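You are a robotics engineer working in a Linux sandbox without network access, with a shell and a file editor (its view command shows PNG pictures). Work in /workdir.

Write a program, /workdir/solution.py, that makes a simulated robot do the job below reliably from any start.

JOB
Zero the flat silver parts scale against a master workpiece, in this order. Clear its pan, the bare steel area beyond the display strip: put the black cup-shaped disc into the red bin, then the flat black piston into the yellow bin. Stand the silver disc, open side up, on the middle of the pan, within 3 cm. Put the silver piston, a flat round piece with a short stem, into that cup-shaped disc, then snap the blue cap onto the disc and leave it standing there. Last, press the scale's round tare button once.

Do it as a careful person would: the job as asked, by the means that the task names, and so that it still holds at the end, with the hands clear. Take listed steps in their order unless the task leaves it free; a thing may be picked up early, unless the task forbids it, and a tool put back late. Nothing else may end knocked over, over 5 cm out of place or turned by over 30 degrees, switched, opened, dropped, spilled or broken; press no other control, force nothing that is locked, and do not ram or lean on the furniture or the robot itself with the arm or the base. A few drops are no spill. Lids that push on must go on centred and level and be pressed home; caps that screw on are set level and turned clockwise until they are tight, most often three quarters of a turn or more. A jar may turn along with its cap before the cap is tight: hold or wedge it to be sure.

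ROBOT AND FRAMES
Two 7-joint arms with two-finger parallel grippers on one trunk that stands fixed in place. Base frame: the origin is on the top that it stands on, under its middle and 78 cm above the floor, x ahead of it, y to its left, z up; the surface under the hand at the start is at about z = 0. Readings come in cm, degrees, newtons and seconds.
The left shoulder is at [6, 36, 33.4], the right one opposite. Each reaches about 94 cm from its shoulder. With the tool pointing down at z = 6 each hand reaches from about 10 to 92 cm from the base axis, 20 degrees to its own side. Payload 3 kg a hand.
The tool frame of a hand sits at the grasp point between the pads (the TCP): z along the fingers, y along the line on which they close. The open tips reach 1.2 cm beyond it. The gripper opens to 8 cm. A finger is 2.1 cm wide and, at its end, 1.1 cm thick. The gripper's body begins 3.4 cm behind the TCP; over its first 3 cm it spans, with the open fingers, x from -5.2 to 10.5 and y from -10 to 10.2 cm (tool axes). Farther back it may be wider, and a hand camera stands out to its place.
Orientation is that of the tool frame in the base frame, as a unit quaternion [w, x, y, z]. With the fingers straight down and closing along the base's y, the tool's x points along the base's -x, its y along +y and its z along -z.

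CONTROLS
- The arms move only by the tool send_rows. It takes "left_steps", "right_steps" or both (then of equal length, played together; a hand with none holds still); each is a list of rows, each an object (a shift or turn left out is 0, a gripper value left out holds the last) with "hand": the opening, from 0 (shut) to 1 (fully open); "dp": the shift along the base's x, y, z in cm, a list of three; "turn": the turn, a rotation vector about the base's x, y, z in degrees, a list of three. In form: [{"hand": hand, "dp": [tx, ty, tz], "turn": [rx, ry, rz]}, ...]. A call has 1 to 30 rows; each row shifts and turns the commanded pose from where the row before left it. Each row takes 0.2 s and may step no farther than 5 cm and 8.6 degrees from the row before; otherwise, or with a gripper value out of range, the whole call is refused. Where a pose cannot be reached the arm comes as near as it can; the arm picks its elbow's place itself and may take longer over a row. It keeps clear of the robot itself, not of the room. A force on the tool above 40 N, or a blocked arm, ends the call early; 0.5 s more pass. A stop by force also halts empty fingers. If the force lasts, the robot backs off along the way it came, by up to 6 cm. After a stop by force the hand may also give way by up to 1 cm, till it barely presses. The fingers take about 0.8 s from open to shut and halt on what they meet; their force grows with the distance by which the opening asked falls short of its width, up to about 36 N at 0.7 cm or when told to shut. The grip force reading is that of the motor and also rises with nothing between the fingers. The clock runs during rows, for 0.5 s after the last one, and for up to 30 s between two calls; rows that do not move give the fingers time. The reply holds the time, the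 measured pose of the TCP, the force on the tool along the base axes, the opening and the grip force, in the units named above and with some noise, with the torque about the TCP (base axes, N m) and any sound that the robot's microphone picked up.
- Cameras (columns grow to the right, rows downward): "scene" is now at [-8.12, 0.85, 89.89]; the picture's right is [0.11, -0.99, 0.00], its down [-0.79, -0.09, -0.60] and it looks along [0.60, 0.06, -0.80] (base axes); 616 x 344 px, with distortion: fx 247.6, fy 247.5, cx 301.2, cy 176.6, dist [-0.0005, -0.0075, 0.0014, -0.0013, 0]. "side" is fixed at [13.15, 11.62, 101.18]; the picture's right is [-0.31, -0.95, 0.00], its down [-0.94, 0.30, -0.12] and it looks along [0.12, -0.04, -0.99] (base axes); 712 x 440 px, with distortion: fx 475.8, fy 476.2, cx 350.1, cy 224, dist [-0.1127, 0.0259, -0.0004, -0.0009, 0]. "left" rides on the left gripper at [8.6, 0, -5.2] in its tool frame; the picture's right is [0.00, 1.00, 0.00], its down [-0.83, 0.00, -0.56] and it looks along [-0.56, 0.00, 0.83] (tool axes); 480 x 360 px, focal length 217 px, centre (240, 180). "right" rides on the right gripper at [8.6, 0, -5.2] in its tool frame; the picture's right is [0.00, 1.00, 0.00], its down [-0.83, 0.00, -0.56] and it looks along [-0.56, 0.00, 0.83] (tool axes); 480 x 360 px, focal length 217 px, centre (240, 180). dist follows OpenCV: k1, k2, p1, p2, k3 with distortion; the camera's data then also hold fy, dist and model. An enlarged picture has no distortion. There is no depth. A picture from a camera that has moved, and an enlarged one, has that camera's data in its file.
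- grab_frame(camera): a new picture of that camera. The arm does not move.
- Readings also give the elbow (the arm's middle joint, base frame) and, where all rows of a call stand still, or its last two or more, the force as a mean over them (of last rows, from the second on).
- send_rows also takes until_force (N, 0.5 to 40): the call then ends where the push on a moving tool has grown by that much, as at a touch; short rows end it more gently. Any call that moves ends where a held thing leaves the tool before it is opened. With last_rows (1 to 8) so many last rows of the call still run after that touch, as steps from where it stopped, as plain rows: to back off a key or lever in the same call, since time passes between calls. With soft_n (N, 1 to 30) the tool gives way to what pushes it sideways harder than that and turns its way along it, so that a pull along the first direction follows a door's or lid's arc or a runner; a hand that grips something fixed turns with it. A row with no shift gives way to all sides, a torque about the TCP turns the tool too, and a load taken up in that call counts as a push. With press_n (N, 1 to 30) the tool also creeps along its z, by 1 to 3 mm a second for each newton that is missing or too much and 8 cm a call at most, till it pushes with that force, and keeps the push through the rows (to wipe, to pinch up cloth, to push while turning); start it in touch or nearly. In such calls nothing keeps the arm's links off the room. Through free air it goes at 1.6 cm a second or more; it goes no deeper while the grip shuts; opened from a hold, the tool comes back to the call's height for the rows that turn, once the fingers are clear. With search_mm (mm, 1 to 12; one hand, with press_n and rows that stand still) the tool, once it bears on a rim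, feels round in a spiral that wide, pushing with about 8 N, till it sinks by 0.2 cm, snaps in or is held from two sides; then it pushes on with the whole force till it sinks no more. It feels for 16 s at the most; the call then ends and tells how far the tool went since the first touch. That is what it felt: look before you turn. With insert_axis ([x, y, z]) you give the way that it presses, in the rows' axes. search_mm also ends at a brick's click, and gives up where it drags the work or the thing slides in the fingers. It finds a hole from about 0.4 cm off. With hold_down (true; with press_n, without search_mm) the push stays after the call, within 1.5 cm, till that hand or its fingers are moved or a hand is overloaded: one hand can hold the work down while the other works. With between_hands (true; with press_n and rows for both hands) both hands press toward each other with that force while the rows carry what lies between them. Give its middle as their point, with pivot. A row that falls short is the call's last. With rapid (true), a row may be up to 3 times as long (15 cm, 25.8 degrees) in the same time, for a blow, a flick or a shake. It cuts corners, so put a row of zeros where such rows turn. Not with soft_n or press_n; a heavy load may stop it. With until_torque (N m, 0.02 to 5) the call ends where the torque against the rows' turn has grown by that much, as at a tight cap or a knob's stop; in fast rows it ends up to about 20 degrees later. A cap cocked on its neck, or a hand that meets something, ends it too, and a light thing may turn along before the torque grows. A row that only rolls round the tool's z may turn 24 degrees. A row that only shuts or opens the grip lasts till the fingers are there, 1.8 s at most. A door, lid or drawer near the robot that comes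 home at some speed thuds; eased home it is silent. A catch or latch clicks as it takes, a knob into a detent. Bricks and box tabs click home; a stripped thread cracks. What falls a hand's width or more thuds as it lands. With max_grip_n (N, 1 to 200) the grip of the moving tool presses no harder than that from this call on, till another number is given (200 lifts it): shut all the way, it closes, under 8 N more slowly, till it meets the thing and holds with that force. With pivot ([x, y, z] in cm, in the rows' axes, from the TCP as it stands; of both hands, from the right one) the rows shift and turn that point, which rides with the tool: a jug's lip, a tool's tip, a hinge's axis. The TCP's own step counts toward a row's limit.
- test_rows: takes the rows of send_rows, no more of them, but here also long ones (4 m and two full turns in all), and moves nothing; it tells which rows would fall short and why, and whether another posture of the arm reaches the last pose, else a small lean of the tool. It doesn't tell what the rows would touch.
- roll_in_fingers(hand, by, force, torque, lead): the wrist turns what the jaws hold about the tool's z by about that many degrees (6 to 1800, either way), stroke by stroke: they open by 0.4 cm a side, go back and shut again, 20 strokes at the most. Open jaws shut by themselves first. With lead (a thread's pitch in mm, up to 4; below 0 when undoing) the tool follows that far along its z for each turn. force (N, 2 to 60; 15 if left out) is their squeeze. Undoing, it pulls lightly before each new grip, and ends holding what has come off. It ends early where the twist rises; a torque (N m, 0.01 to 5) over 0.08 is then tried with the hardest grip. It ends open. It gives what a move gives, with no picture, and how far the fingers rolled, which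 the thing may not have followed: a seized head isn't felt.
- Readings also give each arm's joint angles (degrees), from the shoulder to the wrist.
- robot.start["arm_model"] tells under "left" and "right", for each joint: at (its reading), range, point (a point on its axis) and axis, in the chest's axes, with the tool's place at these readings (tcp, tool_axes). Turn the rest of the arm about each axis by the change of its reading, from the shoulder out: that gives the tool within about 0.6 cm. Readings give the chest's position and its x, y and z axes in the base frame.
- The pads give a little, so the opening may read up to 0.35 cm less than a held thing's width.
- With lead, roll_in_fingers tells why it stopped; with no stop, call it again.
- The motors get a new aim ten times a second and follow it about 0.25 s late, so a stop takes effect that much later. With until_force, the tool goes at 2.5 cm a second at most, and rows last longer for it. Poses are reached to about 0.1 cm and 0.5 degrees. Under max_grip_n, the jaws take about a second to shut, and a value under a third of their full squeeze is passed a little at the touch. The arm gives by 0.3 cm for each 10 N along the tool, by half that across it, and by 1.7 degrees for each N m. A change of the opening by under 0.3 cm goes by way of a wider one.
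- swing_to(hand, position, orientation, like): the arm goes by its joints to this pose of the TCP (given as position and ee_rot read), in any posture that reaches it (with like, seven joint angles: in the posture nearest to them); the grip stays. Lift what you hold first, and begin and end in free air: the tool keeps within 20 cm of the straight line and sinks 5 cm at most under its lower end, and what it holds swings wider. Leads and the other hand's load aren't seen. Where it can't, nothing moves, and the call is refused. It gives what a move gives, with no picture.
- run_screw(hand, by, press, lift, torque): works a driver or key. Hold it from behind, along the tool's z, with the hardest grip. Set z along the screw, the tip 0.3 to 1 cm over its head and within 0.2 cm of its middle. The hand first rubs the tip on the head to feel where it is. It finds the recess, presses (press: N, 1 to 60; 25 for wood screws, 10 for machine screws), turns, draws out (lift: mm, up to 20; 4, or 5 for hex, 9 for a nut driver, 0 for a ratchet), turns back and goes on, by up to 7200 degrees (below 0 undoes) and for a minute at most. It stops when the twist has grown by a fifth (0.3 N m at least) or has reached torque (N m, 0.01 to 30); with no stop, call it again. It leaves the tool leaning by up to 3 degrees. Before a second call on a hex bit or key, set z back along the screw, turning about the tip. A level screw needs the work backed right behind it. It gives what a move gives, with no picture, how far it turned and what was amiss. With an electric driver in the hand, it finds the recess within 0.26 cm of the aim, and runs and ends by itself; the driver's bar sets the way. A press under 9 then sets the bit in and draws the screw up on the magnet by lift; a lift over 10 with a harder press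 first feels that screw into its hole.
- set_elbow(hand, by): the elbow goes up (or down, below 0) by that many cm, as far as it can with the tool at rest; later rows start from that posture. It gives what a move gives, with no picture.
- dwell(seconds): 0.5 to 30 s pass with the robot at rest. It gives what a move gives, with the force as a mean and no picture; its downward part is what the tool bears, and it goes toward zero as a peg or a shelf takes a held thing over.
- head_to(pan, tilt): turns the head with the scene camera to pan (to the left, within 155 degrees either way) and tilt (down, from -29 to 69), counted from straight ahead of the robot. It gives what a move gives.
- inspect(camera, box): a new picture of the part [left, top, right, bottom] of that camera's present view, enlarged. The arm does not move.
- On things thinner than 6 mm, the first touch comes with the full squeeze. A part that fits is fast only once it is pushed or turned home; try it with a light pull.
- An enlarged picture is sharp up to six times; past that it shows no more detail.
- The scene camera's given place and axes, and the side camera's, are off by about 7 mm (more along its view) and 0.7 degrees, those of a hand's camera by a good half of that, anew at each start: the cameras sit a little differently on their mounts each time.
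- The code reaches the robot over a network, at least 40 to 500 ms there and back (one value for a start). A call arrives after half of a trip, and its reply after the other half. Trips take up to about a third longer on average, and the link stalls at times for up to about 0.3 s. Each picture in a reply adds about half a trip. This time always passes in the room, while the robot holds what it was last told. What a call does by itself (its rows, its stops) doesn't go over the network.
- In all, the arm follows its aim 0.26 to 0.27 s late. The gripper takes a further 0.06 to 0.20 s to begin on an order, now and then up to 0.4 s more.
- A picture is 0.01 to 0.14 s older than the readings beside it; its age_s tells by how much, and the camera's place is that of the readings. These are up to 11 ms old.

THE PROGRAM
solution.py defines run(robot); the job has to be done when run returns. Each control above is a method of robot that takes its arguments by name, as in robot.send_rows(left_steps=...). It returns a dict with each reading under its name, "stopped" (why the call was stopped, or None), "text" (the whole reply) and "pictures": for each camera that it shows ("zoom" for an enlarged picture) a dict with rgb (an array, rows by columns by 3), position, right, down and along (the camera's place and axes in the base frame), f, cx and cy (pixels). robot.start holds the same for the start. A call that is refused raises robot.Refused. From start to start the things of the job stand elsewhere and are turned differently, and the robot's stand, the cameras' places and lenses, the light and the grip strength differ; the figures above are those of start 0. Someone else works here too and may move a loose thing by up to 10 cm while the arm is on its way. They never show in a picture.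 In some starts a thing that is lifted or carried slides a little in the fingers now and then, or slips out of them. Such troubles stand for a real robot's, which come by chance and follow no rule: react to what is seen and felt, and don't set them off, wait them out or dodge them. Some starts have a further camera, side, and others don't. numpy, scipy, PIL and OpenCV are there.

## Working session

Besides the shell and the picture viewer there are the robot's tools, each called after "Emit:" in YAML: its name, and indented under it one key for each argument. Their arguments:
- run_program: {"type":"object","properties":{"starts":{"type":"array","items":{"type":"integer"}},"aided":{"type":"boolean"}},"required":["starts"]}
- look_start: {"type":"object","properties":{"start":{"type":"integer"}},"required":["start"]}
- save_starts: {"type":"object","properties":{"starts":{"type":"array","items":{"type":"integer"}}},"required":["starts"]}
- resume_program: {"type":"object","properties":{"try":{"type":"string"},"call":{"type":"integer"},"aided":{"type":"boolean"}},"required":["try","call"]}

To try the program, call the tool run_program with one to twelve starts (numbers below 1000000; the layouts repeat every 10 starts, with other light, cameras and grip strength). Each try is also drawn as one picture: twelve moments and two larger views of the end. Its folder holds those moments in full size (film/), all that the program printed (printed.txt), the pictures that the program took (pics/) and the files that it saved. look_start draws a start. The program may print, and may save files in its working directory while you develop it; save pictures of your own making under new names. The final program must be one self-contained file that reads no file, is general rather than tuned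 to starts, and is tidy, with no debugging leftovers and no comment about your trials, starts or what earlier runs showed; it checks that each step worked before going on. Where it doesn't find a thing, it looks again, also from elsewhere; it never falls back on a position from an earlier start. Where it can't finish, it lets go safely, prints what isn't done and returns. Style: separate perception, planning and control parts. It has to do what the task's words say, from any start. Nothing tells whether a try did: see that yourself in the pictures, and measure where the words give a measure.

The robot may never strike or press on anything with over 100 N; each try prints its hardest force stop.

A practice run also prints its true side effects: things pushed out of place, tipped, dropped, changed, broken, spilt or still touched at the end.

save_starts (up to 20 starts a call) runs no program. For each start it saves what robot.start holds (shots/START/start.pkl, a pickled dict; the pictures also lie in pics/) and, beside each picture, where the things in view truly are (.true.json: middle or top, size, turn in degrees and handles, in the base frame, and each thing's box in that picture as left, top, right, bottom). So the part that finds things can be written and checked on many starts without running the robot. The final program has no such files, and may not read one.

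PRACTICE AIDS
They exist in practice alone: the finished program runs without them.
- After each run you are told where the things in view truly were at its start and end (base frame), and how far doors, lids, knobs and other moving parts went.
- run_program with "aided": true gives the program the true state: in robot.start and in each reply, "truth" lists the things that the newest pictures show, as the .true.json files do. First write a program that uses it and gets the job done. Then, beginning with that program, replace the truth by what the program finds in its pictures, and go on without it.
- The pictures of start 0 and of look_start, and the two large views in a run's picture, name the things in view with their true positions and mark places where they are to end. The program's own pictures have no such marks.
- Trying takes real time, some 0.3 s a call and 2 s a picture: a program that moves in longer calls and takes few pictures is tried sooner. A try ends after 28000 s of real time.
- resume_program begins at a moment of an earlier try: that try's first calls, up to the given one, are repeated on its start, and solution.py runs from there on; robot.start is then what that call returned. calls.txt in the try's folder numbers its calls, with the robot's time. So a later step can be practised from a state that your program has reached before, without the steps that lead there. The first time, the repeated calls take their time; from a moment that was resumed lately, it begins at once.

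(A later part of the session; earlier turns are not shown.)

```bash
cd /workdir && cmp solution.py dev/final_081.py && sed -n 700,1130p solution.py
```

```text
        _, score = find_scale([view], old.middle, 12, old.yaw + np.arange(-24, 25, 4))
        if score_there > 0.5:
            self.scale = there
        return score > max(score_there + 0.06, 0.3)

    def forget(self, name):
        self.tipped.pop(name, None)
        return self.parts.pop(name, None)

    def join_parts(self):
        """From now on the silver disc, the piston in it and the cap on it are one thing."""
        if "silver disc" in self.parts:
            self.parts["capped disc"] = self.parts["silver disc"]
        for name in ("silver disc", "silver piston", "blue cap"):
            self.forget(name)

    def candidates(self, views, name, shape, centre):
        """Places where a survey seems to show the part in this shape, the likeliest first."""
        grid, pan, found = Grid(centre, (25, 33), 0.1), Grid(self.scale.middle, 12, 0.1), []
        for area, floor in ((grid, 0.0), (pan, SCALE_TOP)):
            if floor and shape.colour != "black" and not {"black disc", "black piston"} <= set(self.parts):
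                continue
            points = area.points()
            scores = round_scores(views, shape, area, floor) - 0.2 * self.in_bins(points)
            scores[self.scale.covers(points, SCALE_HALF) != bool(floor)] = -1
            others = {**self.parts, "tare button": self.scale.point(TARE_BUTTON)}
            for other, foot in others.items():
                if other != name:
                    scores[np.linalg.norm((points - foot)[..., :2], axis=-1) < SHAPES[other].radius + 0.6] = -1
            bonus = 0.15 * (shape.colour == "black" and floor > 0)
            found += [(score + bonus, np.array([x, y, floor])) for score, x, y in peaks(area, scores, 0.36)]
        return [foot for _, foot in sorted(found, key=lambda item: -item[0])]


# ======================================================================================
# Planning
# ======================================================================================

SHOULDERS = {"left": np.array([6.0, 36.0, 33.4]), "right": np.array([6.0, -36.0, 33.4])}
OUTWARD = {"left": 1, "right": -1}
HOVER = 7.0         # from this far back along the tool, the hand looks at its work
TRAVEL_HEIGHT = 8.0     # an empty hand keeps its fingertips above the bins
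MOST_SLIDE = 1.6    # a part that slides farther down in the fingers falls out
MARGIN = 0.5        # kept round what has been seen, where there is room for it
TIGHT_MARGIN = 0.15
LOW_PITCHES = (-50, 30)     # how far the hand can lean with its fingertips near the table
# How the hand looks at a part to measure its camera's mount: turn, distance, and how far it aims aside.
CAMERA_CHECK_LOOKS = ((0, 17, 0), (-85, 10, 2), (-85, 5, 0), (0, 9, -3), (85, 10, -2), (85, 5, 0), (0, 5, 0))

# The conveyor and what stands by it, as boxes in the pallet's frame.
STATION = (((-5.75, -9.25, 14.5), (5.75, 9.25, 15.2)),      # pallet
           ((-4.8, -8, 10.8), (4.8, 8, 14.5)),              # its carrier
           ((-5.2, -8.4, 15.2), (5.2, 8.4, 17.4)),          # workpieces on it
           ((-4.5, -9, 0), (3, -2.5, 10.8)),                # leg
           ((-2.5, -9, 6), (60, 80, 11)),                   # beams
           ((-9.5, 22, 0), (-2, 30, 13.5)),                 # sensor bracket
           ((-21, 31, 0), (-8, 56, 7)),                     # control panel
           ((-12.7, 33, 0), (-8.3, 37.3, 8.7)))             # emergency stop
CAMERA_POLE = ((-12, -2.5, 0), (6.5, 2.5, 100))
ARM_BASE_RADIUS, ARM_BASE_TOP = 10.3, 42.0      # with the room that the robot keeps round itself

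# The left hand and wrist without the fingers, as boxes in the tool frame; the right ones mirror them.
HAND = (((-3.2, -10.2, -9.5), (3.2, 10.2, -3.4)),
        ((-5.2, -3.2, -8.0), (-3.2, 3.2, -3.8)),
        ((7.2, -1.3, -7.8), (10.5, 1.3, -4.2)),
        ((3.2, -1.3, -9.5), (9.0, 1.3, -6.0)),
        ((-5.0, 3.0, -15.0), (5.0, 9.5, -10.3)),
        ((-0.8, -10.8, -12.8), (0.8, -4.0, -7.0)))
WRIST = ((4.5, -15.5, -9.5), (5.6, -20.0, -15.5))           # radius, back, front
# The hand's underside bulges beside the fingers. A grasp with room to spare keeps that off the bins' rims too.
BULGES = (((-1.5, 3.0, -3.4), (1.5, 7.4, -2.4)), ((-1.5, -7.4, -3.4), (1.5, -3.0, -2.4)))


@dataclass(frozen=True)
class Pose:
    """A pose of the tool: pointing down, leant toward its heading by `pitch`, turned by `yaw`."""
    point: np.ndarray
    yaw: float = 0.0
    pitch: float = 0.0

    @property
    def axes(self):
        (c, d), (s, t) = np.cos(np.radians([self.yaw, self.pitch])), np.sin(np.radians([self.yaw, self.pitch]))
        return np.array([[-c * d, -s, c * t], [-s * d, c, s * t], [-t, 0, -d]])

    def shifted(self, shift):
        return replace(self, point=self.point + shift)

    def backed(self, distance):
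        return self.shifted(-distance * self.axes[:, 2])

    def backed_to(self, z):
        return self.backed(max(z - self.point[2], 0) / -self.axes[2, 2])

    def raised_to(self, z):
        return self.shifted(max(z - self.point[2], 0) * UP)


HAND_POINTS = np.vstack([box_points(*box) for box in HAND] + [tube_points(*tube) for tube in WRIST])


@dataclass(frozen=True)
class Load:
    """A part in the fingers: its foot and its axis in the tool frame, and its width between the pads."""
    name: str
    foot: np.ndarray
    axis: np.ndarray
    width: float

    def points(self):
        points = np.vstack([tube_points(*solid[1:]) for solid in SHAPES[self.name].solids])
        return self.foot + points @ frame_about(self.axis).T

    @property
    def upright_pitch(self):
        """The lean of the tool at which the part stands upright."""
        return float(np.degrees(np.arctan2(-self.axis[0], -self.axis[2])))

    def pose_for(self, foot, yaw, pitch):
        """The pose that brings the part's foot to this place."""
        return Pose(foot - Pose(foot, yaw, pitch).axes @ self.foot, yaw, pitch)


def planned_load(name, pitch):
    """How a standing part sits in fingers that take it with this lean."""
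    shape, lean = SHAPES[name], np.radians(abs(pitch))
    height = max(shape.grip_height, shape.tip_height + FINGER_TIP * np.cos(lean) + 1.05 * np.sin(lean))
    axis = UP @ Pose(UP, 0, pitch).axes
    return Load(name, -height * axis, axis, shape.grip_width)


def tipped_load(name, axis, pose, waist):
    """A tipped part in the fingers, taken to stand the way it will be let go of: a black one as it lies,
    any other turned back as far as the hand can."""
    shape = SHAPES[name]
    load = Load(name, (waist - pose.point) @ pose.axes, axis @ pose.axes, 2 * shape.radius)
    pitch = pose.pitch if shape.colour == "black" else np.clip(load.upright_pitch, *LOW_PITCHES)
    axes = replace(pose, pitch=pitch).axes
    x, y, z = axes @ load.foot
    lowest = min(z - shape.waist_height(axes @ load.axis), -FINGER_TIP - 0.7)
    return replace(load, foot=[x, y, lowest] @ axes, axis=UP @ axes)


def tool_points(side, opening, load=None):
    """Points on the hand, its fingers and its load, in the tool frame."""
    parts = [HAND_POINTS * [1, OUTWARD[side], 1]] + [box_points(*box) for box in finger_boxes(opening)]
    return np.vstack(parts + ([load.points()] if load else []))


class Obstacles:
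    """Everything known but the named parts, as upright boxes and cylinders, widened for safety."""

    def __init__(self, world, without=(), margin=MARGIN):
        origin = Place(0, 0, 0)
        solids = [(origin, (-200, -200, -10), (200, 200, 0), 0), (origin, *CAMERA_POLE, 0)]
        solids += [(Place(x, y, 0), (0, 0, 0), (0, 0, ARM_BASE_TOP), ARM_BASE_RADIUS) for x, y, _ in SHOULDERS.values()]
        if world.pallet:
            solids += [(world.pallet, lower - 0.8 * margin * UP, upper + 0.8 * margin * UP, margin)
                       for lower, upper in STATION]
        if world.scale:
            solids.append((world.scale, (*np.negative(SCALE_HALF), 0), (*SCALE_HALF, SCALE_TOP), 0.6 * margin))
        x, y = BIN_HALF
        for place in world.bins.values():
            solids += [(place, (*lower, 0), (*upper, BIN_TOP), margin) for lower, upper in (
                ((-x, -y), (x, 0.3 - y)), ((-x, y - 0.3), (x, y)), ((-x, -y), (0.3 - x, y)), ((x - 0.3, -y), (x, y)))]
        solids += [(Place(*foot[:2], 0), (0, 0, 0), (0, 0, foot[2] + SHAPES[name].height), SHAPES[name].radius + 0.2)
                   for name, foot in world.parts.items() if name not in without]
        middles = [np.add(lower, upper) / 2 for _, lower, upper, _ in solids]
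        self.middle = np.array([solid[0].point(middle, middle[2]) for solid, middle in zip(solids, middles)])
        self.axes = np.array([turned(solid[0].yaw) for solid in solids])
        self.half = np.array([np.subtract(upper, lower) / 2 for _, lower, upper, _ in solids])
        self.margin = np.array([solid[3] for solid in solids])
        self.unreached = world.unreached

    def bar(self, side, pose):
        """Whether the arm has already failed in much the same pose."""
        return any(side == arm and flat_distance(pose.point, other.point) < 4
                   and abs(pose.yaw - other.yaw) < 15 and abs(pose.pitch - other.pitch) < 8
                   for arm, other in self.unreached)

    def distances(self, points, which=slice(None), height_weight=1.0):
        """How far each point is from each obstacle; below zero inside it."""
        out = np.abs((points - self.middle[which, None]) @ self.axes[which]) - self.half[which, None]
        beside = (np.hypot(np.maximum(out[..., 0], 0), np.maximum(out[..., 1], 0))
                  + np.minimum(np.maximum(out[..., 0], out[..., 1]), 0) - self.margin[which, None])
        above = height_weight * out[..., 2]
        return np.hypot(np.maximum(beside, 0), np.maximum(above, 0)) + np.minimum(np.maximum(beside, above), 0)

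    def gaps(self, pose, points, height_weight=1.0):
        """How far the tool's points stay from each obstacle. Heights are known best and may count for more."""
        gaps = self.distances(pose.backed(8).point[None])[:, 0] - 14
        near = gaps < 2
        gaps[near] = self.distances(pose.point + points @ pose.axes.T, near, height_weight).min(1)
        return gaps


def bearing(side, point):
    """The direction in which a point lies from a shoulder."""
    return float(np.degrees(np.arctan2(*(point - SHOULDERS[side])[1::-1])))


def strain(side, pose):
    """What a pose costs the arm; infinite beyond its reach or its wrist's travel, or close by the other shoulder."""
    along = pose.axes[:, 2]
    flange = pose.point - 20.7 * along - SHOULDERS[side]
    inward = along * (flange @ along) - flange
    wrist = flange + 8.8 * inward / np.linalg.norm(inward)
    span, room = np.linalg.norm(wrist), np.linalg.norm(wrist + SHOULDERS[side] * [0, 2, 0])
    twist = OUTWARD[side] * (bearing(side, pose.point) - pose.yaw)
    if not (23 < span < 70.5 and -105 < twist < 170 and room > 21):
        return np.inf
    return max(30 - span, 0) + 0.5 * max(span - 65, 0) + (twist / 110) ** 2 + max(25 - room, 0)


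def headings(side, point):
    """The yaws that are tried for the hand at a point."""
    return 10.0 * np.round(bearing(side, point) / 10) + np.arange(-170, 171, 10)


def best_stance(side, obstacles, points, options, approach=(0, 1.5, 3, 5, HOVER, 10, 13)):
    """Of the (cost, pose) options, the cheapest once reach and room along its approach are counted."""
    ranked = [(cost + max(strain(side, pose), strain(side, pose.backed(min(approach[-1], HOVER + 2)))), pose)
              for cost, pose in options if not obstacles.bar(side, pose)]
    best = (np.inf, None)
    for cost, pose in sorted(ranked, key=lambda option: option[0]):
        if cost >= best[0]:
            break
        gaps = np.inf
        for some, distance in itertools.product((points[::13], points), approach):
            gaps = np.minimum(gaps, obstacles.gaps(pose.backed(distance), some, 2.0))
            if gaps.min() < -0.02:
                break
        else:
            cost += 1.5 * np.sum(np.maximum(1.5 - gaps, 0) ** 2)
            best = min(best, (cost, pose), key=lambda option: option[0])
    return best


def bin_spots(place):
    """Places for a part's foot in a bin, each with its cost: off the middle or above the floor is worse."""
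    return [(0.3 * abs(along) + 1.2 * drop, place.point((along, 0), BIN_FLOOR + drop))
            for along in (0, -2, 2, -3.5, 3.5) for drop in (0, 1, 2)]


def free_spots(world, near):
    """Level places on the table or the pan with nothing else near by, each with its cost."""
    points = Grid(near, 14, 2.0).points().reshape(-1, 3)
    points[:, 2] = world.floor(points)
    room = Obstacles(world).distances(points + 0.05 * UP, height_weight=100).min(0)
    level = world.scale.covers(points, SCALE_HALF, -2.5) & (world.scale.local(points)[:, 0] > -2) | (points[:, 2] == 0)
    return [(0.3 * flat_distance(point, near) - gap, point) for point, gap in zip(points[level], room[level])
            if gap > 2.6 and all(flat_distance(point, other) > 5 for other in world.taken)]


def is_in_station(world, place):
    """Whether a place lies inside the conveyor's leg or one of its fittings."""
    return world.pallet and any(np.all(np.diff([lower, world.pallet.local(place + UP), upper], axis=0) > 0)
                                for lower, upper in STATION)


def is_open_ground(world, place):
    """Whether nothing known stands on or over a place, nor is it on the scale's display strip."""
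    on_strip = world.scale.covers(place, SCALE_HALF) and world.scale.local(place)[0] < DISPLAY[0] + 2
    crowded = any(flat_distance(place, foot) < SHAPES[name].radius + 0.9 for name, foot in world.parts.items())
    return not on_strip and not crowded and Obstacles(world).distances(place + np.outer([1, 5.6, 9, 13], UP)).min() > 0


def plan_release(side, world, load, spots, yaw, tilt):
    """The pose in which the hand lets go of its load on one of the (cost, foot) spots,
    with about this yaw, and with the load tilted by no more than `tilt`."""
    options = [(cost + 0.01 * abs(heading - yaw) + 0.15 * abs(lean),
                load.pose_for(foot, heading, load.upright_pitch + lean))
               for cost, foot in spots for heading in headings(side, foot) for lean in np.arange(-tilt, tilt + 1, 10)]
    obstacles = Obstacles(world, [load.name, *world.parts_at(spots[0][1])])
    return best_stance(side, obstacles, tool_points(side, load.width + 1.0), options)


@dataclass(frozen=True)
class Grasp:
    """Which hand takes a part, in which pose, how far opened, with what margin, and how it will hold it."""
    side: str
    pose: Pose
    opening: float
    margin: float
    load: Load

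    def shifted(self, shift):
        return replace(self, pose=self.pose.shifted(shift))

    def is_free(self, world, foot):
        obstacles = Obstacles(world, world.parts_at(foot), self.margin)
        return obstacles.gaps(self.pose, tool_points(self.side, self.opening)).min() > -0.3 * self.margin - 0.02


def plan_grasp(world, name, spots, tilt, side_costs):
    """The grasp with which a part is best taken to one of the spots, or None. Where it is cramped,
    the fingers open less, the hand leans more and the margins shrink."""
    shape, foot = SHAPES[name], world.parts[name]
    for spare, more_lean, margin, bulges in ((1.8, 0, MARGIN, BULGES), (0.9, 10, MARGIN, BULGES),
                                             (0.8, 10, TIGHT_MARGIN, ())):
        obstacles, opening = Obstacles(world, world.parts_at(foot), margin), shape.grip_width + spare
        pitches = sorted(np.arange(-shape.usual_lean - more_lean, shape.usual_lean + more_lean + 1, 5), key=abs)
        least, best = np.inf, None
        for side, pitch in itertools.product(sorted(side_costs, key=side_costs.get), pitches):
            cost, load = side_costs[side] + 0.12 * abs(pitch), planned_load(name, pitch)
            if cost < least:
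                options = [(cost, load.pose_for(foot, yaw, pitch)) for yaw in headings(side, foot)]
                points = np.vstack([tool_points(side, opening), *(box_points(*box) for box in bulges)])
                cost, pose = best_stance(side, obstacles, points, options)
            if cost < least:
                cost += plan_release(side, world, load, spots, pose.yaw, tilt)[0]
            if cost < least:
                least, best = cost, Grasp(side, pose, opening, margin, load)
        if best:
            return best
    return None


def plan_pickup(world, name, side_costs):
    """The grasp across the waist of a tipped part, or None. The hand leans so that it can turn the part well back."""
    shape, place, axis = SHAPES[name], world.parts[name], world.tipped[name]
    waist, opening = place + shape.waist_height(axis) * UP, 2 * shape.radius + 1.0
    obstacles, plans = Obstacles(world, [name], TIGHT_MARGIN), []
    for side, side_cost in side_costs.items():
        along = np.degrees(np.arctan2(axis[1], axis[0])) + np.arange(-360, 361, 180)
        yaws, options = along if abs(axis[2]) < 0.99 else headings(side, place), []
        for yaw, pitch in itertools.product(yaws, range(*LOW_PITCHES, 5)):
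            pose = Pose(waist, yaw, pitch)
            turn = tipped_load(name, axis, pose, waist).upright_pitch - pitch
            options += [(side_cost + 0.1 * abs(pitch) - 0.3 * abs(turn) + 2 * abs(aside) + 2 * back,
                         pose.shifted(pose.axes @ [aside, 0, -back]))
                        for aside in (0, -0.5, 0.5) for back in (0, 0.4, 0.8)]
        plans.append((*best_stance(side, obstacles, tool_points(side, opening), options), side))
    _, pose, side = min(plans, key=lambda plan: plan[0])
    return pose and Grasp(side, pose, opening, TIGHT_MARGIN, tipped_load(name, axis, pose, waist))


@dataclass(frozen=True)
class Entry:
    """How a part goes into the silver disc: how deep, how far it draws the disc along, and at what leans."""
    depth: float
    draw: float
    leans: tuple


ENTRIES = {"silver piston": Entry(0.6, 1.1, (20, -20, 15, -15, 10, -10)), "blue cap": Entry(0.38, 0.5, (10, -10))}


def entry_way(load, mouth, yaw, lean):
    """Poses that lead a load into the bore of a loose cup. A close fit is entered at a lean: its low edge dips
    in and draws the cup along, which centres it, while it is set upright and sunk. Then the cup is drawn back."""
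    entry, toward = ENTRIES[load.name], -np.sign(lean) * turned(yaw)[:, 0]

    def pose(drawn, below, angle):
        """With the low edge so far beyond the wall of the bore, and so far below its mouth."""
        cos, sin = np.cos(np.radians(angle)), abs(np.sin(np.radians(angle)))
        foot = mouth + (drawn + BORE_RADIUS * (1 - cos)) * toward + (BORE_RADIUS * sin - below) * UP
        return load.pose_for(foot, yaw, load.upright_pitch + angle)

    dip = 0.08 + 0.008 * abs(lean)
    return [pose(-0.6, -0.6, lean), pose(-0.6, dip, lean), pose(0.1, dip, lean), pose(0.87 * entry.draw, dip, 0),
            pose(entry.draw, entry.depth, 0), pose(0, entry.depth, 0)]


def plan_entry(side, world, load, mouth, yaw):
    """The way into the bore at the best lean for which there is room, or else straight down."""
    def cost(lean):
        """A large lean is best, and one that draws the cup toward the pan's middle."""
        outward = np.sign(lean) * turned(yaw)[:, 0] @ (world.pan_middle() - mouth)
        return -abs(lean) + 0.05 * abs(load.upright_pitch + lean) + 1.5 * outward

    obstacles, points = Obstacles(world, world.parts_at(mouth)), tool_points(side, load.width)
    for lean in sorted(ENTRIES[load.name].leans, key=cost):
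        way = entry_way(load, mouth, yaw, lean)
        most_strain = strain(side, way[-1]) + 2
        if all(strain(side, pose) < most_strain and obstacles.gaps(pose, points).min() > 0.2 for pose in way):
            return way
    return entry_way(load, mouth, yaw, 0)


def plan_press(world, point, opening, side_costs):
    """The arm and the pose with which the shut fingertips, or one of the open ones, best rest on a point."""
    def resting(yaw, pitch):
        tip = (0, -opening / 2 - 0.55, FINGER_TIP) if opening else (0.9 * np.clip(pitch / 10, -1, 1), 0, FINGER_TIP)
        return Pose(point - Pose(point, yaw, pitch).axes @ tip, yaw, pitch)

    obstacles, most_lean = Obstacles(world, world.parts_at(point)), 5 if opening else 15
    plans = [(*best_stance(side, obstacles, tool_points(side, opening),
                           [(cost + 0.3 * abs(pitch), resting(yaw, pitch))
                            for yaw in headings(side, point) for pitch in range(-most_lean, most_lean + 1, 5)]), side)
             for side, cost in side_costs.items()]
    _, pose, side = min(plans, key=lambda plan: plan[0])
    return side, pose


def plan_look(side, world, point, yaw, opening, distance=HOVER + 2):
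    """A free pose from which the hand's camera sees a point from near by, with about this yaw."""
    options = [(0.03 * abs(heading - yaw) + 0.1 * abs(pitch) + 0.3 * more,
                Pose(point, heading, pitch).backed(distance + more))
               for heading in headings(side, point) for pitch in (0, -15, 15) for more in (0, 4, 8, 14)]
    return best_stance(side, Obstacles(world), tool_points(side, opening), options, approach=(0, 3, 6))[1]


def plan_survey(side, world, vantage):
    """A free pose near a vantage point from which the hand's camera looks down on the table, or None."""
    options = [(0.1 * abs(pitch + 15) + 0.02 * abs(yaw) + 0.2 * abs(dx) + 0.2 * abs(dy),
                Pose(np.add(vantage, (dx, dy, 0.0)), yaw, pitch))
               for dx, dy, yaw, pitch in itertools.product((0, 6, 12), (0, -8, 8), (0, -30, 30), (-15, -25, 0))]
    return best_stance(side, Obstacles(world), tool_points(side, 8), options, approach=(0,))[1]


def plan_camera_check(side, world, opening, tried):
    """The part that stands most freely within the arm's reach, best one not yet tried,
    and poses that see it from several sides."""
    obstacles = Obstacles(world)

    def merit(name):
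        foot = world.parts[name]
        covered = any(world.parts[other][2] > foot[2] for other in world.parts_at(foot))
        room = min(obstacles.distances(foot[None] + 14 * UP).min(), foot[0] - 3, 11)
        effort = strain(side, Pose(foot + 9 * UP, bearing(side, foot))) + 3 * tried.count(name)
        unfit = covered or name in world.tipped or world.in_bins(foot)
        return room + 3 * SHAPES[name].radius - 2 * effort - 100 * unfit

    name = max(world.parts, key=merit)
    top = world.parts[name] + SHAPES[name].height * UP
    poses = []
    for turn, distance, aside in CAMERA_CHECK_LOOKS:
        yaw = bearing(side, top) - 20 * OUTWARD[side] + turn
        poses.append(plan_look(side, world, top + turned(yaw) @ [abs(aside), aside, 0], yaw, opening, distance))
    return name, [pose for pose in poses if pose is not None]
```

```bash
cd /workdir && sed -n 1130,1560p solution.py
```

```text
    return name, [pose for pose in poses if pose is not None]


def sweep(start, goal, pivot=None):
    """Poses from one to another, on a straight line or on an arc round a shoulder."""
    count = int(max(np.linalg.norm(goal.point - start.point) / 1.2, abs(goal.yaw - start.yaw) / 5,
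                    abs(goal.pitch - start.pitch) / 4)) + 1
    ends = np.array([[*pose.point, pose.yaw, pose.pitch] for pose in (start, goal)])
    if pivot is not None:
        spokes = (ends[:, :2] - pivot[:2]) @ [1, 1j]
        ends[:, 0], ends[:, 1] = np.abs(spokes), np.angle(spokes)
    values = np.linspace(ends[0], ends[1], count + 1)[1:]
    if pivot is not None:
        values[:, :2] = pivot[:2] + values[:, :1] * np.column_stack([np.cos(values[:, 1]), np.sin(values[:, 1])])
    return [Pose(value[:3], value[3], value[4]) for value in values]


def crossings(side, start, goal):
    """Ways from one pose to another: straight, round the shoulder, round either corner, and off to a side."""
    yield sweep(start, goal)
    yield sweep(start, goal, SHOULDERS[side])
    for first, second in ((start, goal), (goal, start)):
        corner = Pose(np.array([first.point[0], second.point[1], max(start.point[2], goal.point[2])]),
                      (start.yaw + goal.yaw) / 2, (start.pitch + goal.pitch) / 2)
        yield sweep(start, corner) + sweep(corner, goal)
    for aside in ((6, 0, 0), (-6, 0, 0), (0, 8, 0), (0, -8, 0), (14, 0, 0)):
        first, second = start.shifted(aside), goal.shifted(aside)
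        yield sweep(start, first) + sweep(first, second) + sweep(second, goal)


def plan_routes(side, world, opening, load, start, goal, lowest):
    """Free ways, the lowest first and none lower than `lowest`: up or back along the tool, across, and in again.
    On the way across, there is room for a load to slide down in the fingers."""
    def free(poses, points, room):
        return all(obstacles.gaps(pose, points).min() > room for pose in poses)

    obstacles, tool = Obstacles(world), tool_points(side, opening, load)
    sagging = np.vstack([tool, load.points() - MOST_SLIDE * load.axis]) if load else tool
    tightest = min(obstacles.gaps(pose, tool).min() for pose in (start, goal))
    lifts = (Pose.backed_to, Pose.raised_to) if max(abs(start.pitch), abs(goal.pitch)) > 2 else (Pose.raised_to,)
    for more, lift in itertools.product((0, 0.7, 1.5, 2.5, 3.5, 5, 7, 10, 13, 16, 20, 25), lifts):
        leave, arrive = lift(start, lowest + more), lift(goal, lowest + more)
        out, into = sweep(start, leave), sweep(arrive, goal)
        if free((leave, arrive), sagging, 0.3) and free(out + into, tool, min(tightest - 0.1, 0.2)):
            for across in crossings(side, leave, arrive):
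                if all(strain(side, pose) < np.inf for pose in across[2:]) and free(across, sagging, 0.3):
                    yield out + across + into


def plan_detours(side, world, opening, load, start, goal, lowest):
    """Free ways for a hand that is hemmed in. They begin a little up and then back along the tool,
    or with a step aside."""
    def routes(first, last, height, most):
        return list(itertools.islice(plan_routes(side, world, opening, load, first, last, height), most))

    def room(poses):
        return min(obstacles.gaps(pose, tool).min() for pose in poses)

    obstacles, tool = Obstacles(world), tool_points(side, opening, load)
    risen = [start.shifted(rise * UP) for rise in (0.5, 1.0, 1.5, 2.0, 3.0)]
    out = max((sweep(start, pose) + sweep(pose, pose.backed(3)) for pose in risen), key=room)
    if room(out) > min(room([start]) - 0.2, 0.2):
        yield from (out + on for on in routes(out[-1], goal, lowest, 3))
    for ahead, outward in ((5, 5), (8, 0), (0, 8)):
        aside = start.raised_to(TRAVEL_HEIGHT).shifted((ahead, outward * OUTWARD[side], 0))
        if room([aside]) > 0.3:
            for out, on in itertools.product(routes(start, aside, TRAVEL_HEIGHT, 1), routes(aside, goal, lowest, 3)):
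                yield out + on


# ======================================================================================
# Control
# ======================================================================================

GRIP_FORCE = 25
ATTEMPTS = 6
MOST_OFF_MIDDLE = {"silver disc": 2.0, "capped disc": 2.6}      # farther off, it is stood on the pan anew
PARKED = {side: Pose(np.array([34.0, 57.0 * sign, 42.0]), 20.0 * sign) for side, sign in OUTWARD.items()}
PARKED_JOINTS = [-37, -40, 0, 141, 0, 78, -17]
VANTAGES = ((31, 0, 28), (53, 4, 36), (38, 20, 30), (38, -18, 30), (24, 0, 26), (40, 4, 38), (60, -6, 38))


class Setback(Exception):
    """A step did not go as planned; it may be tried again."""


class Arm:
    """One arm with its fingers and its camera."""

    def __init__(self, robot, side, readings):
        self.robot, self.side, self.readings = robot, side, readings
        self.mount = None       # the camera's mount error, once it has been measured
        self.targets_tried = []     # the parts on which it was tried to measure it
        self.load = None
        self.sounds = []

    def reading(self, name):
        return self.readings[f"{self.side}_{name}"]

    @property
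    def point(self):
        return np.array(self.reading("position"), float)

    @property
    def opening(self):
        return max(self.reading("grip_width"), 0.0)

    @property
    def axes(self):
        """The tool's axes, from the joint angles, which are read more finely than its quaternion."""
        model, turn = self.robot.start["arm_model"][self.side], Rotation.identity()
        for axis, at, now in zip(model["axis"], model["at"], self.reading("joint angles")):
            turn = turn * Rotation.from_rotvec(np.multiply(axis, now - at) / np.linalg.norm(axis), degrees=True)
        return np.transpose(self.readings["chest axes"]) @ turn.as_matrix() @ np.transpose(model["tool_axes"])

    @property
    def pose(self):
        axes, middle = self.axes, bearing(self.side, self.point) - 45 * OUTWARD[self.side]
        yaw = np.degrees(np.arctan2(-axes[0, 1], axes[1, 1]))
        pitch = np.degrees(np.arctan2(-axes[2, 0], -axes[2, 2]))
        return Pose(self.point, middle + (yaw - middle + 180) % 360 - 180, pitch)

    @property
    def contorted(self):
        """Whether the shoulder has wound itself up to near the end of its travel."""
        return np.abs(self.reading("joint angles")[:3]).max() > 135

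    def call(self, control, **arguments):
        """Call one of the robot's controls, and keep its readings and what it heard."""
        try:
            reply = control(**arguments)
        except self.robot.Refused as refusal:
            self.readings.update(self.robot.dwell(seconds=0.5))
            raise Setback(f"a move was refused ({refusal})") from refusal
        self.readings.update(reply)
        self.sounds += [line for line in reply["text"].splitlines() if line.startswith("heard")]
        return reply

    def send(self, rows, **options):
        """Play rows; gives why they were stopped, or None."""
        for first in range(0, len(rows), 30):
            reply = self.call(self.robot.send_rows, **{f"{self.side}_steps": rows[first:first + 30]}, **options)
            if reply["stopped"] or "out of reach" in reply["text"]:
                return reply["stopped"]
        return None

    def rows_through(self, poses, most_shift=4.5, most_turn=8.0):
        """Rows that lead from the present pose through poses."""
        rows, point, axes = [], self.point, self.axes
        for pose in poses:
            shift, turn = pose.point - point, Rotation.from_matrix(pose.axes @ axes.T).as_rotvec(degrees=True)
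            count = int(max(np.linalg.norm(shift) / most_shift, np.linalg.norm(turn) / most_turn)) + 1
            rows += [{"dp": (shift / count).tolist(), "turn": (turn / count).tolist()}] * count
            point, axes = pose.point, pose.axes
        return rows

    def can_follow(self, poses):
        """Ask the robot whether the arm reaches all the poses."""
        samples = [poses[k] for k in np.unique(np.linspace(0, len(poses) - 1, 30).round().astype(int))]
        try:
            verdict = self.robot.test_rows(**{f"{self.side}_steps": self.rows_through(samples, np.inf, np.inf)})["text"]
        except self.robot.Refused:
            return False
        return "every row is in reach" in verdict

    def follow(self, poses):
        """Go through poses; tells whether the last one was reached."""
        stopped = self.send(self.rows_through(poses) + [{}, {}])
        self.check_load()
        if stopped:
            raise Setback(f"the {self.side} arm was stopped ({stopped})")
        return np.linalg.norm(self.point - poses[-1].point) < 0.6

    def move(self, pose):
        if not self.follow(sweep(self.pose, pose)):
            raise Setback(f"the {self.side} arm fell short")

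    def ease(self, poses, force, step=0.1):
        """Go slowly through poses until something pushes back; tells whether something did."""
        stopped = self.send(self.rows_through(poses, step, 2.0), until_force=force)
        self.check_load()
        return bool(stopped)

    def feel(self, shift, force, step=0.1):
        """Shift slowly until something pushes back; tells whether something did."""
        count = int(np.linalg.norm(shift) / step) + 1
        stopped = self.send([{"dp": (np.asarray(shift) / count).tolist()}] * count, until_force=force)
        self.check_load()
        return bool(stopped)

    def unwind(self):
        """Rise, and swing by the joints into the parking pose with the arm untwisted."""
        self.send(self.rows_through([self.pose.raised_to(30)]))
        parked = PARKED[self.side]
        self.call(self.robot.swing_to, hand=self.side, position=parked.point.tolist(), like=PARKED_JOINTS,
                  orientation=np.roll(Rotation.from_matrix(parked.axes).as_quat(), 1).tolist())
        self.check_load()

    def grip(self, width):
        self.send([{"hand": float(np.clip(width / 8, 0, 1))}, {}], max_grip_n=GRIP_FORCE)

    def check_load(self):
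        if self.load and (self.opening < 0.5 * self.load.width or "left the" in self.readings["text"]):
            name, self.load = self.load.name, None
            raise Setback(f"the {name} slipped out of the fingers")

    def held(self):
        """The foot and the axis of the load, in the base frame."""
        return self.point + self.axes @ self.load.foot, self.axes @ self.load.axis

    def view(self, picture, with_load=True):
        """A picture of the hand's camera as a view, in which the hand and its load are hidden."""
        margin = 0.35 if self.mount is None else 0.05
        hidden = [box_points(np.subtract(lower, margin), np.add(upper, margin), 9)
                  for lower, upper in (PALM, *finger_boxes(self.opening))]
        if self.load and with_load:
            hidden.append(self.load.foot + 1.08 * (self.load.points() - self.load.foot))
        return View(picture, np.zeros(6) if self.mount is None else self.mount,
                    [self.point + points @ self.axes.T for points in hidden])

    def picture(self):
        return self.view(self.robot.grab_frame(camera=self.side)["pictures"][self.side])

    def enlarged(self, box):
        return self.view(self.robot.inspect(camera=self.side, box=[int(round(v)) for v in box])["pictures"]["zoom"])

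    def close_up(self, points):
        """An enlarged picture that holds the points."""
        lens = self.robot.start["pictures"][self.side]
        size = np.array(lens["rgb"].shape[1::-1])
        axes = dict(zip(("right", "down", "along"), np.array(CAMERA_AXES) @ self.axes.T))
        pixels = self.view({**lens, **axes, "position": self.point + self.axes @ CAMERA_PLACE}).project(points)
        half = size / 2 * np.clip((np.ptp(pixels, axis=0) / size).max(), 1 / 6, 1)
        middle = np.clip((pixels.min(0) + pixels.max(0)) / 2, half, size - half)
        return self.enlarged([*(middle - half), *(middle + half)])

    def survey(self, in_detail):
        """The camera's whole view and, in detail, its four quarters enlarged."""
        whole = self.picture()
        height, width = whole.rgb.shape[:2]
        return [whole] + [self.enlarged([x * width, y * height, (x + 0.55) * width, (y + 0.55) * height])
                          for x in (0, 0.45) for y in (0, 0.35) if in_detail]


class Job:
    """The steps of the job. One arm works at a time; the other is parked."""

    def __init__(self, robot):
        readings = dict(robot.start)
        self.arms = {side: Arm(robot, side, readings) for side in SHOULDERS}
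        self.arm = self.arms["right"]
        self.world = World()
        self.tare_strokes, self.tare_clicked = 0, False

    def heard(self, sound):
        return any(sound in line for arm in self.arms.values() for line in arm.sounds)

    # ---- moving about ----

    def take_route(self, goal, lowest, onward):
        """Follow the first free route that the arm can reach all along; tells whether the hand got there."""
        arm = self.arm
        trip = (arm.side, self.world, arm.opening, arm.load, arm.pose, goal, lowest)
        for route in itertools.chain(itertools.islice(plan_routes(*trip), 20), plan_detours(*trip)):
            if arm.can_follow(route + sweep(goal, onward or goal)):
                return arm.follow([pose for k, pose in enumerate(route) if pose.point[2] < 24 or k % 2] + [goal])
        return False

    def reach(self, goal, lowest=TRAVEL_HEIGHT, onward=None):
        """Try for a pose by a free way, such that the arm can go on from there to the pose `onward`."""
        arrived = self.take_route(goal, lowest, onward)
        if not arrived and self.arm.contorted:
            self.arm.unwind()
            arrived = self.take_route(goal, max(lowest, TRAVEL_HEIGHT), onward)
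        if not arrived:
            self.world.unreached.append((self.arm.side, goal))
        return arrived

    def travel(self, goal, lowest=TRAVEL_HEIGHT, onward=None):
        if not self.reach(goal, lowest, onward):
            raise Setback(f"the {self.arm.side} hand did not get to its place")

    def park(self):
        self.travel(PARKED[self.arm.side], lowest=14)

    def use(self, side):
        """Go on with this arm."""
        if side != self.arm.side:
            self.park()
            self.arm = self.arms[side]

    def side_costs(self):
        """What it costs to go on with each arm."""
        return {side: 3.0 * (side != self.arm.side) for side in SHOULDERS}

    # ---- looking ----

    def sight(self, name, foot, view=None, slack=1.2):
        """Where the part stands, if a close picture shows it upright near this place."""
        shape = SHAPES[name]
        view = view or self.arm.close_up(shape.hull(foot, slack))
        view = view.behind(self.world.screens(foot, view.origin))
        rough = self.arm.mount is None
        seen = fit_round(view, shape, foot, slack=slack, depth=1.5 if rough else 0.3)
        if seen.score < shape.least_score or abs(seen.foot[2] - foot[2]) > (2.5 if rough else 0.8):
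            return None
        return settled(view, shape, seen, foot[2])

    def spot(self, name, views, centre):
        """Pick the part out of a survey and confirm it in a close picture."""
        world, shape = self.world, SHAPES[name]
        for foot in world.candidates(views, name, shape, centre)[:3]:
            view = self.arm.close_up(shape.hull(foot, 1.2))
            foot = self.sight(name, foot, view)
            if foot is None or is_in_station(world, foot):
                continue
            if has_its_colour(view, shape, foot, world.in_bins(foot)):
                world.parts[name] = np.r_[foot[:2], world.floor(foot)]
                return

    def go_round(self, point):
        """Bring the camera to two sides of a point in turn, as far as they can be reached."""
        arm = self.arm
        for turn in (25, -65):
            yaw = bearing(arm.side, point) + turn * OUTWARD[arm.side]
            pose = plan_look(arm.side, self.world, point, yaw, arm.opening, HOVER)
            if pose is not None and self.reach(pose):
                yield pose

    def examine(self, name, place):
        """Look closely, from two sides, whether the part stands or lies near this place, and note it if so."""
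        world, shape = self.world, SHAPES[name].tipped
        world.forget(name)
        views = [self.arm.close_up(shape.hull(place, 1.8)) for _ in self.go_round(place + UP)]
        if len(views) < 2:
            return
        feet = [self.sight(name, place, view, slack=1.5) for view in views]
        if all(foot is not None for foot in feet):
            world.parts[name] = np.mean(feet, axis=0)
            return
        seen = fit_any_way(views, shape, place, slack=1.5)
        if seen.score > 0.3 and is_open_ground(world, seen.foot):
            world.parts[name] = seen.foot
            if seen.tilt > 8:
                world.tipped[name] = seen.axis

    def spot_tipped(self, name, views, centre):
        """Examine whatever in a survey might be the part lying some other way up."""
        lumps = self.world.candidates(views, name, SHAPES[name].tipped, centre)
        for place in [place for place in lumps if is_open_ground(self.world, place)][:3]:
            if name not in self.world.parts:
                self.examine(name, place)

    def search(self, names=(), near=None):
        """Survey from one place after another until the fixtures and the named parts are found.
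        A part that was lost `near` a place may have tipped."""
        world = self.world

        def missing():
            return [name for name in names if name not in world.parts] + world.missing()

        for name in names:
            world.forget(name)
        nearby = () if near is None else ((near[0], near[1], 24), (near[0] + 8, near[1] - 6, 30))
        for vantage in nearby + VANTAGES:
            pose = plan_survey(self.arm.side, world, vantage)
            if pose is None or not self.reach(pose, lowest=20):
                continue
            views, centre = self.arm.survey(in_detail=not set(names) <= set(world.parts)), pose.point[:2]
            world.note_fixtures(views, centre)
            for spot, name in itertools.product((self.spot, self.spot_tipped) if nearby else (self.spot,), names):
                if world.scale and name not in world.parts:
                    spot(name, views, centre)
            if not missing():
                return
        raise Setback(f"cannot find the {', '.join(missing())}")

    def watch_fixtures(self):
        """Check in passing that the bins and the scale stand where they stood; tells whether one had to be sought."""
        world, view = self.world, self.arm.picture()
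        if any(np.linalg.norm(view.origin - place) < 3 for place in world.misleading):
            return False
        before = world.fixtures()
        for colour in world.follow_bins(view):
            del world.bins[colour]
        if world.follow_scale(view):
            world.scale = None
        gone = world.missing()
        if gone:
            self.search(near=before[gone[0]].middle)
            if all(flat_distance(before[name].middle, world.fixtures()[name].middle) < 1.5 for name in gone):
                world.misleading.append(view.origin)
        return bool(gone)

    def look_from_above(self, point, distance=HOVER + 2):
        pose = plan_look(self.arm.side, self.world, point, self.arm.pose.yaw, self.arm.opening, distance)
        if pose is None:
            raise Setback("there is no free place to look from")
        self.travel(pose)

    def locate(self, name, near):
        """Find a part again: first where it should be, then wherever it is."""
        foot = None if name in self.world.tipped else self.world.parts.get(name)
        if foot is not None:
            self.look_from_above(foot + SHAPES[name].height * UP)
            foot = self.sight(name, foot, slack=1.5)
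        if foot is None:
            self.search([name], near)
        else:
            self.world.parts[name] = foot

    def calibrate(self):
        """Measure the mount error of the arm's camera by looking at one part from several sides."""
        arm, world, looks = self.arm, self.world, []
        arm.grip(6)
        name, poses = plan_camera_check(arm.side, world, arm.opening, arm.targets_tried)
        shape, foot, yaws = SHAPES[name], world.parts[name], []
        arm.targets_tried.append(name)
        for pose in filter(self.reach, poses):
            view = arm.close_up(shape.hull(foot, 1.5))
            seen = fit_round(view.behind(world.screens(foot, view.origin)), shape, foot, slack=2.4, depth=1.8)
            if seen.score < shape.least_score:
                self.search([name], near=foot)
                raise Setback(f"the {name} was not where it had been seen")
            looks.append((view.picture, (seen.foot + shape.face[1] * UP - view.origin) @ view.axes))
            yaws.append(pose.yaw)
        if len(looks) < 5 or np.ptp(yaws) < 80:
            raise Setback("there is too little room to check the camera")
        mount, misfits = fit_mount(looks, foot[2] + shape.face[1])
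        if np.sort(misfits)[-2] > 0.07:
            raise Setback("the looks for checking the camera do not agree")
```

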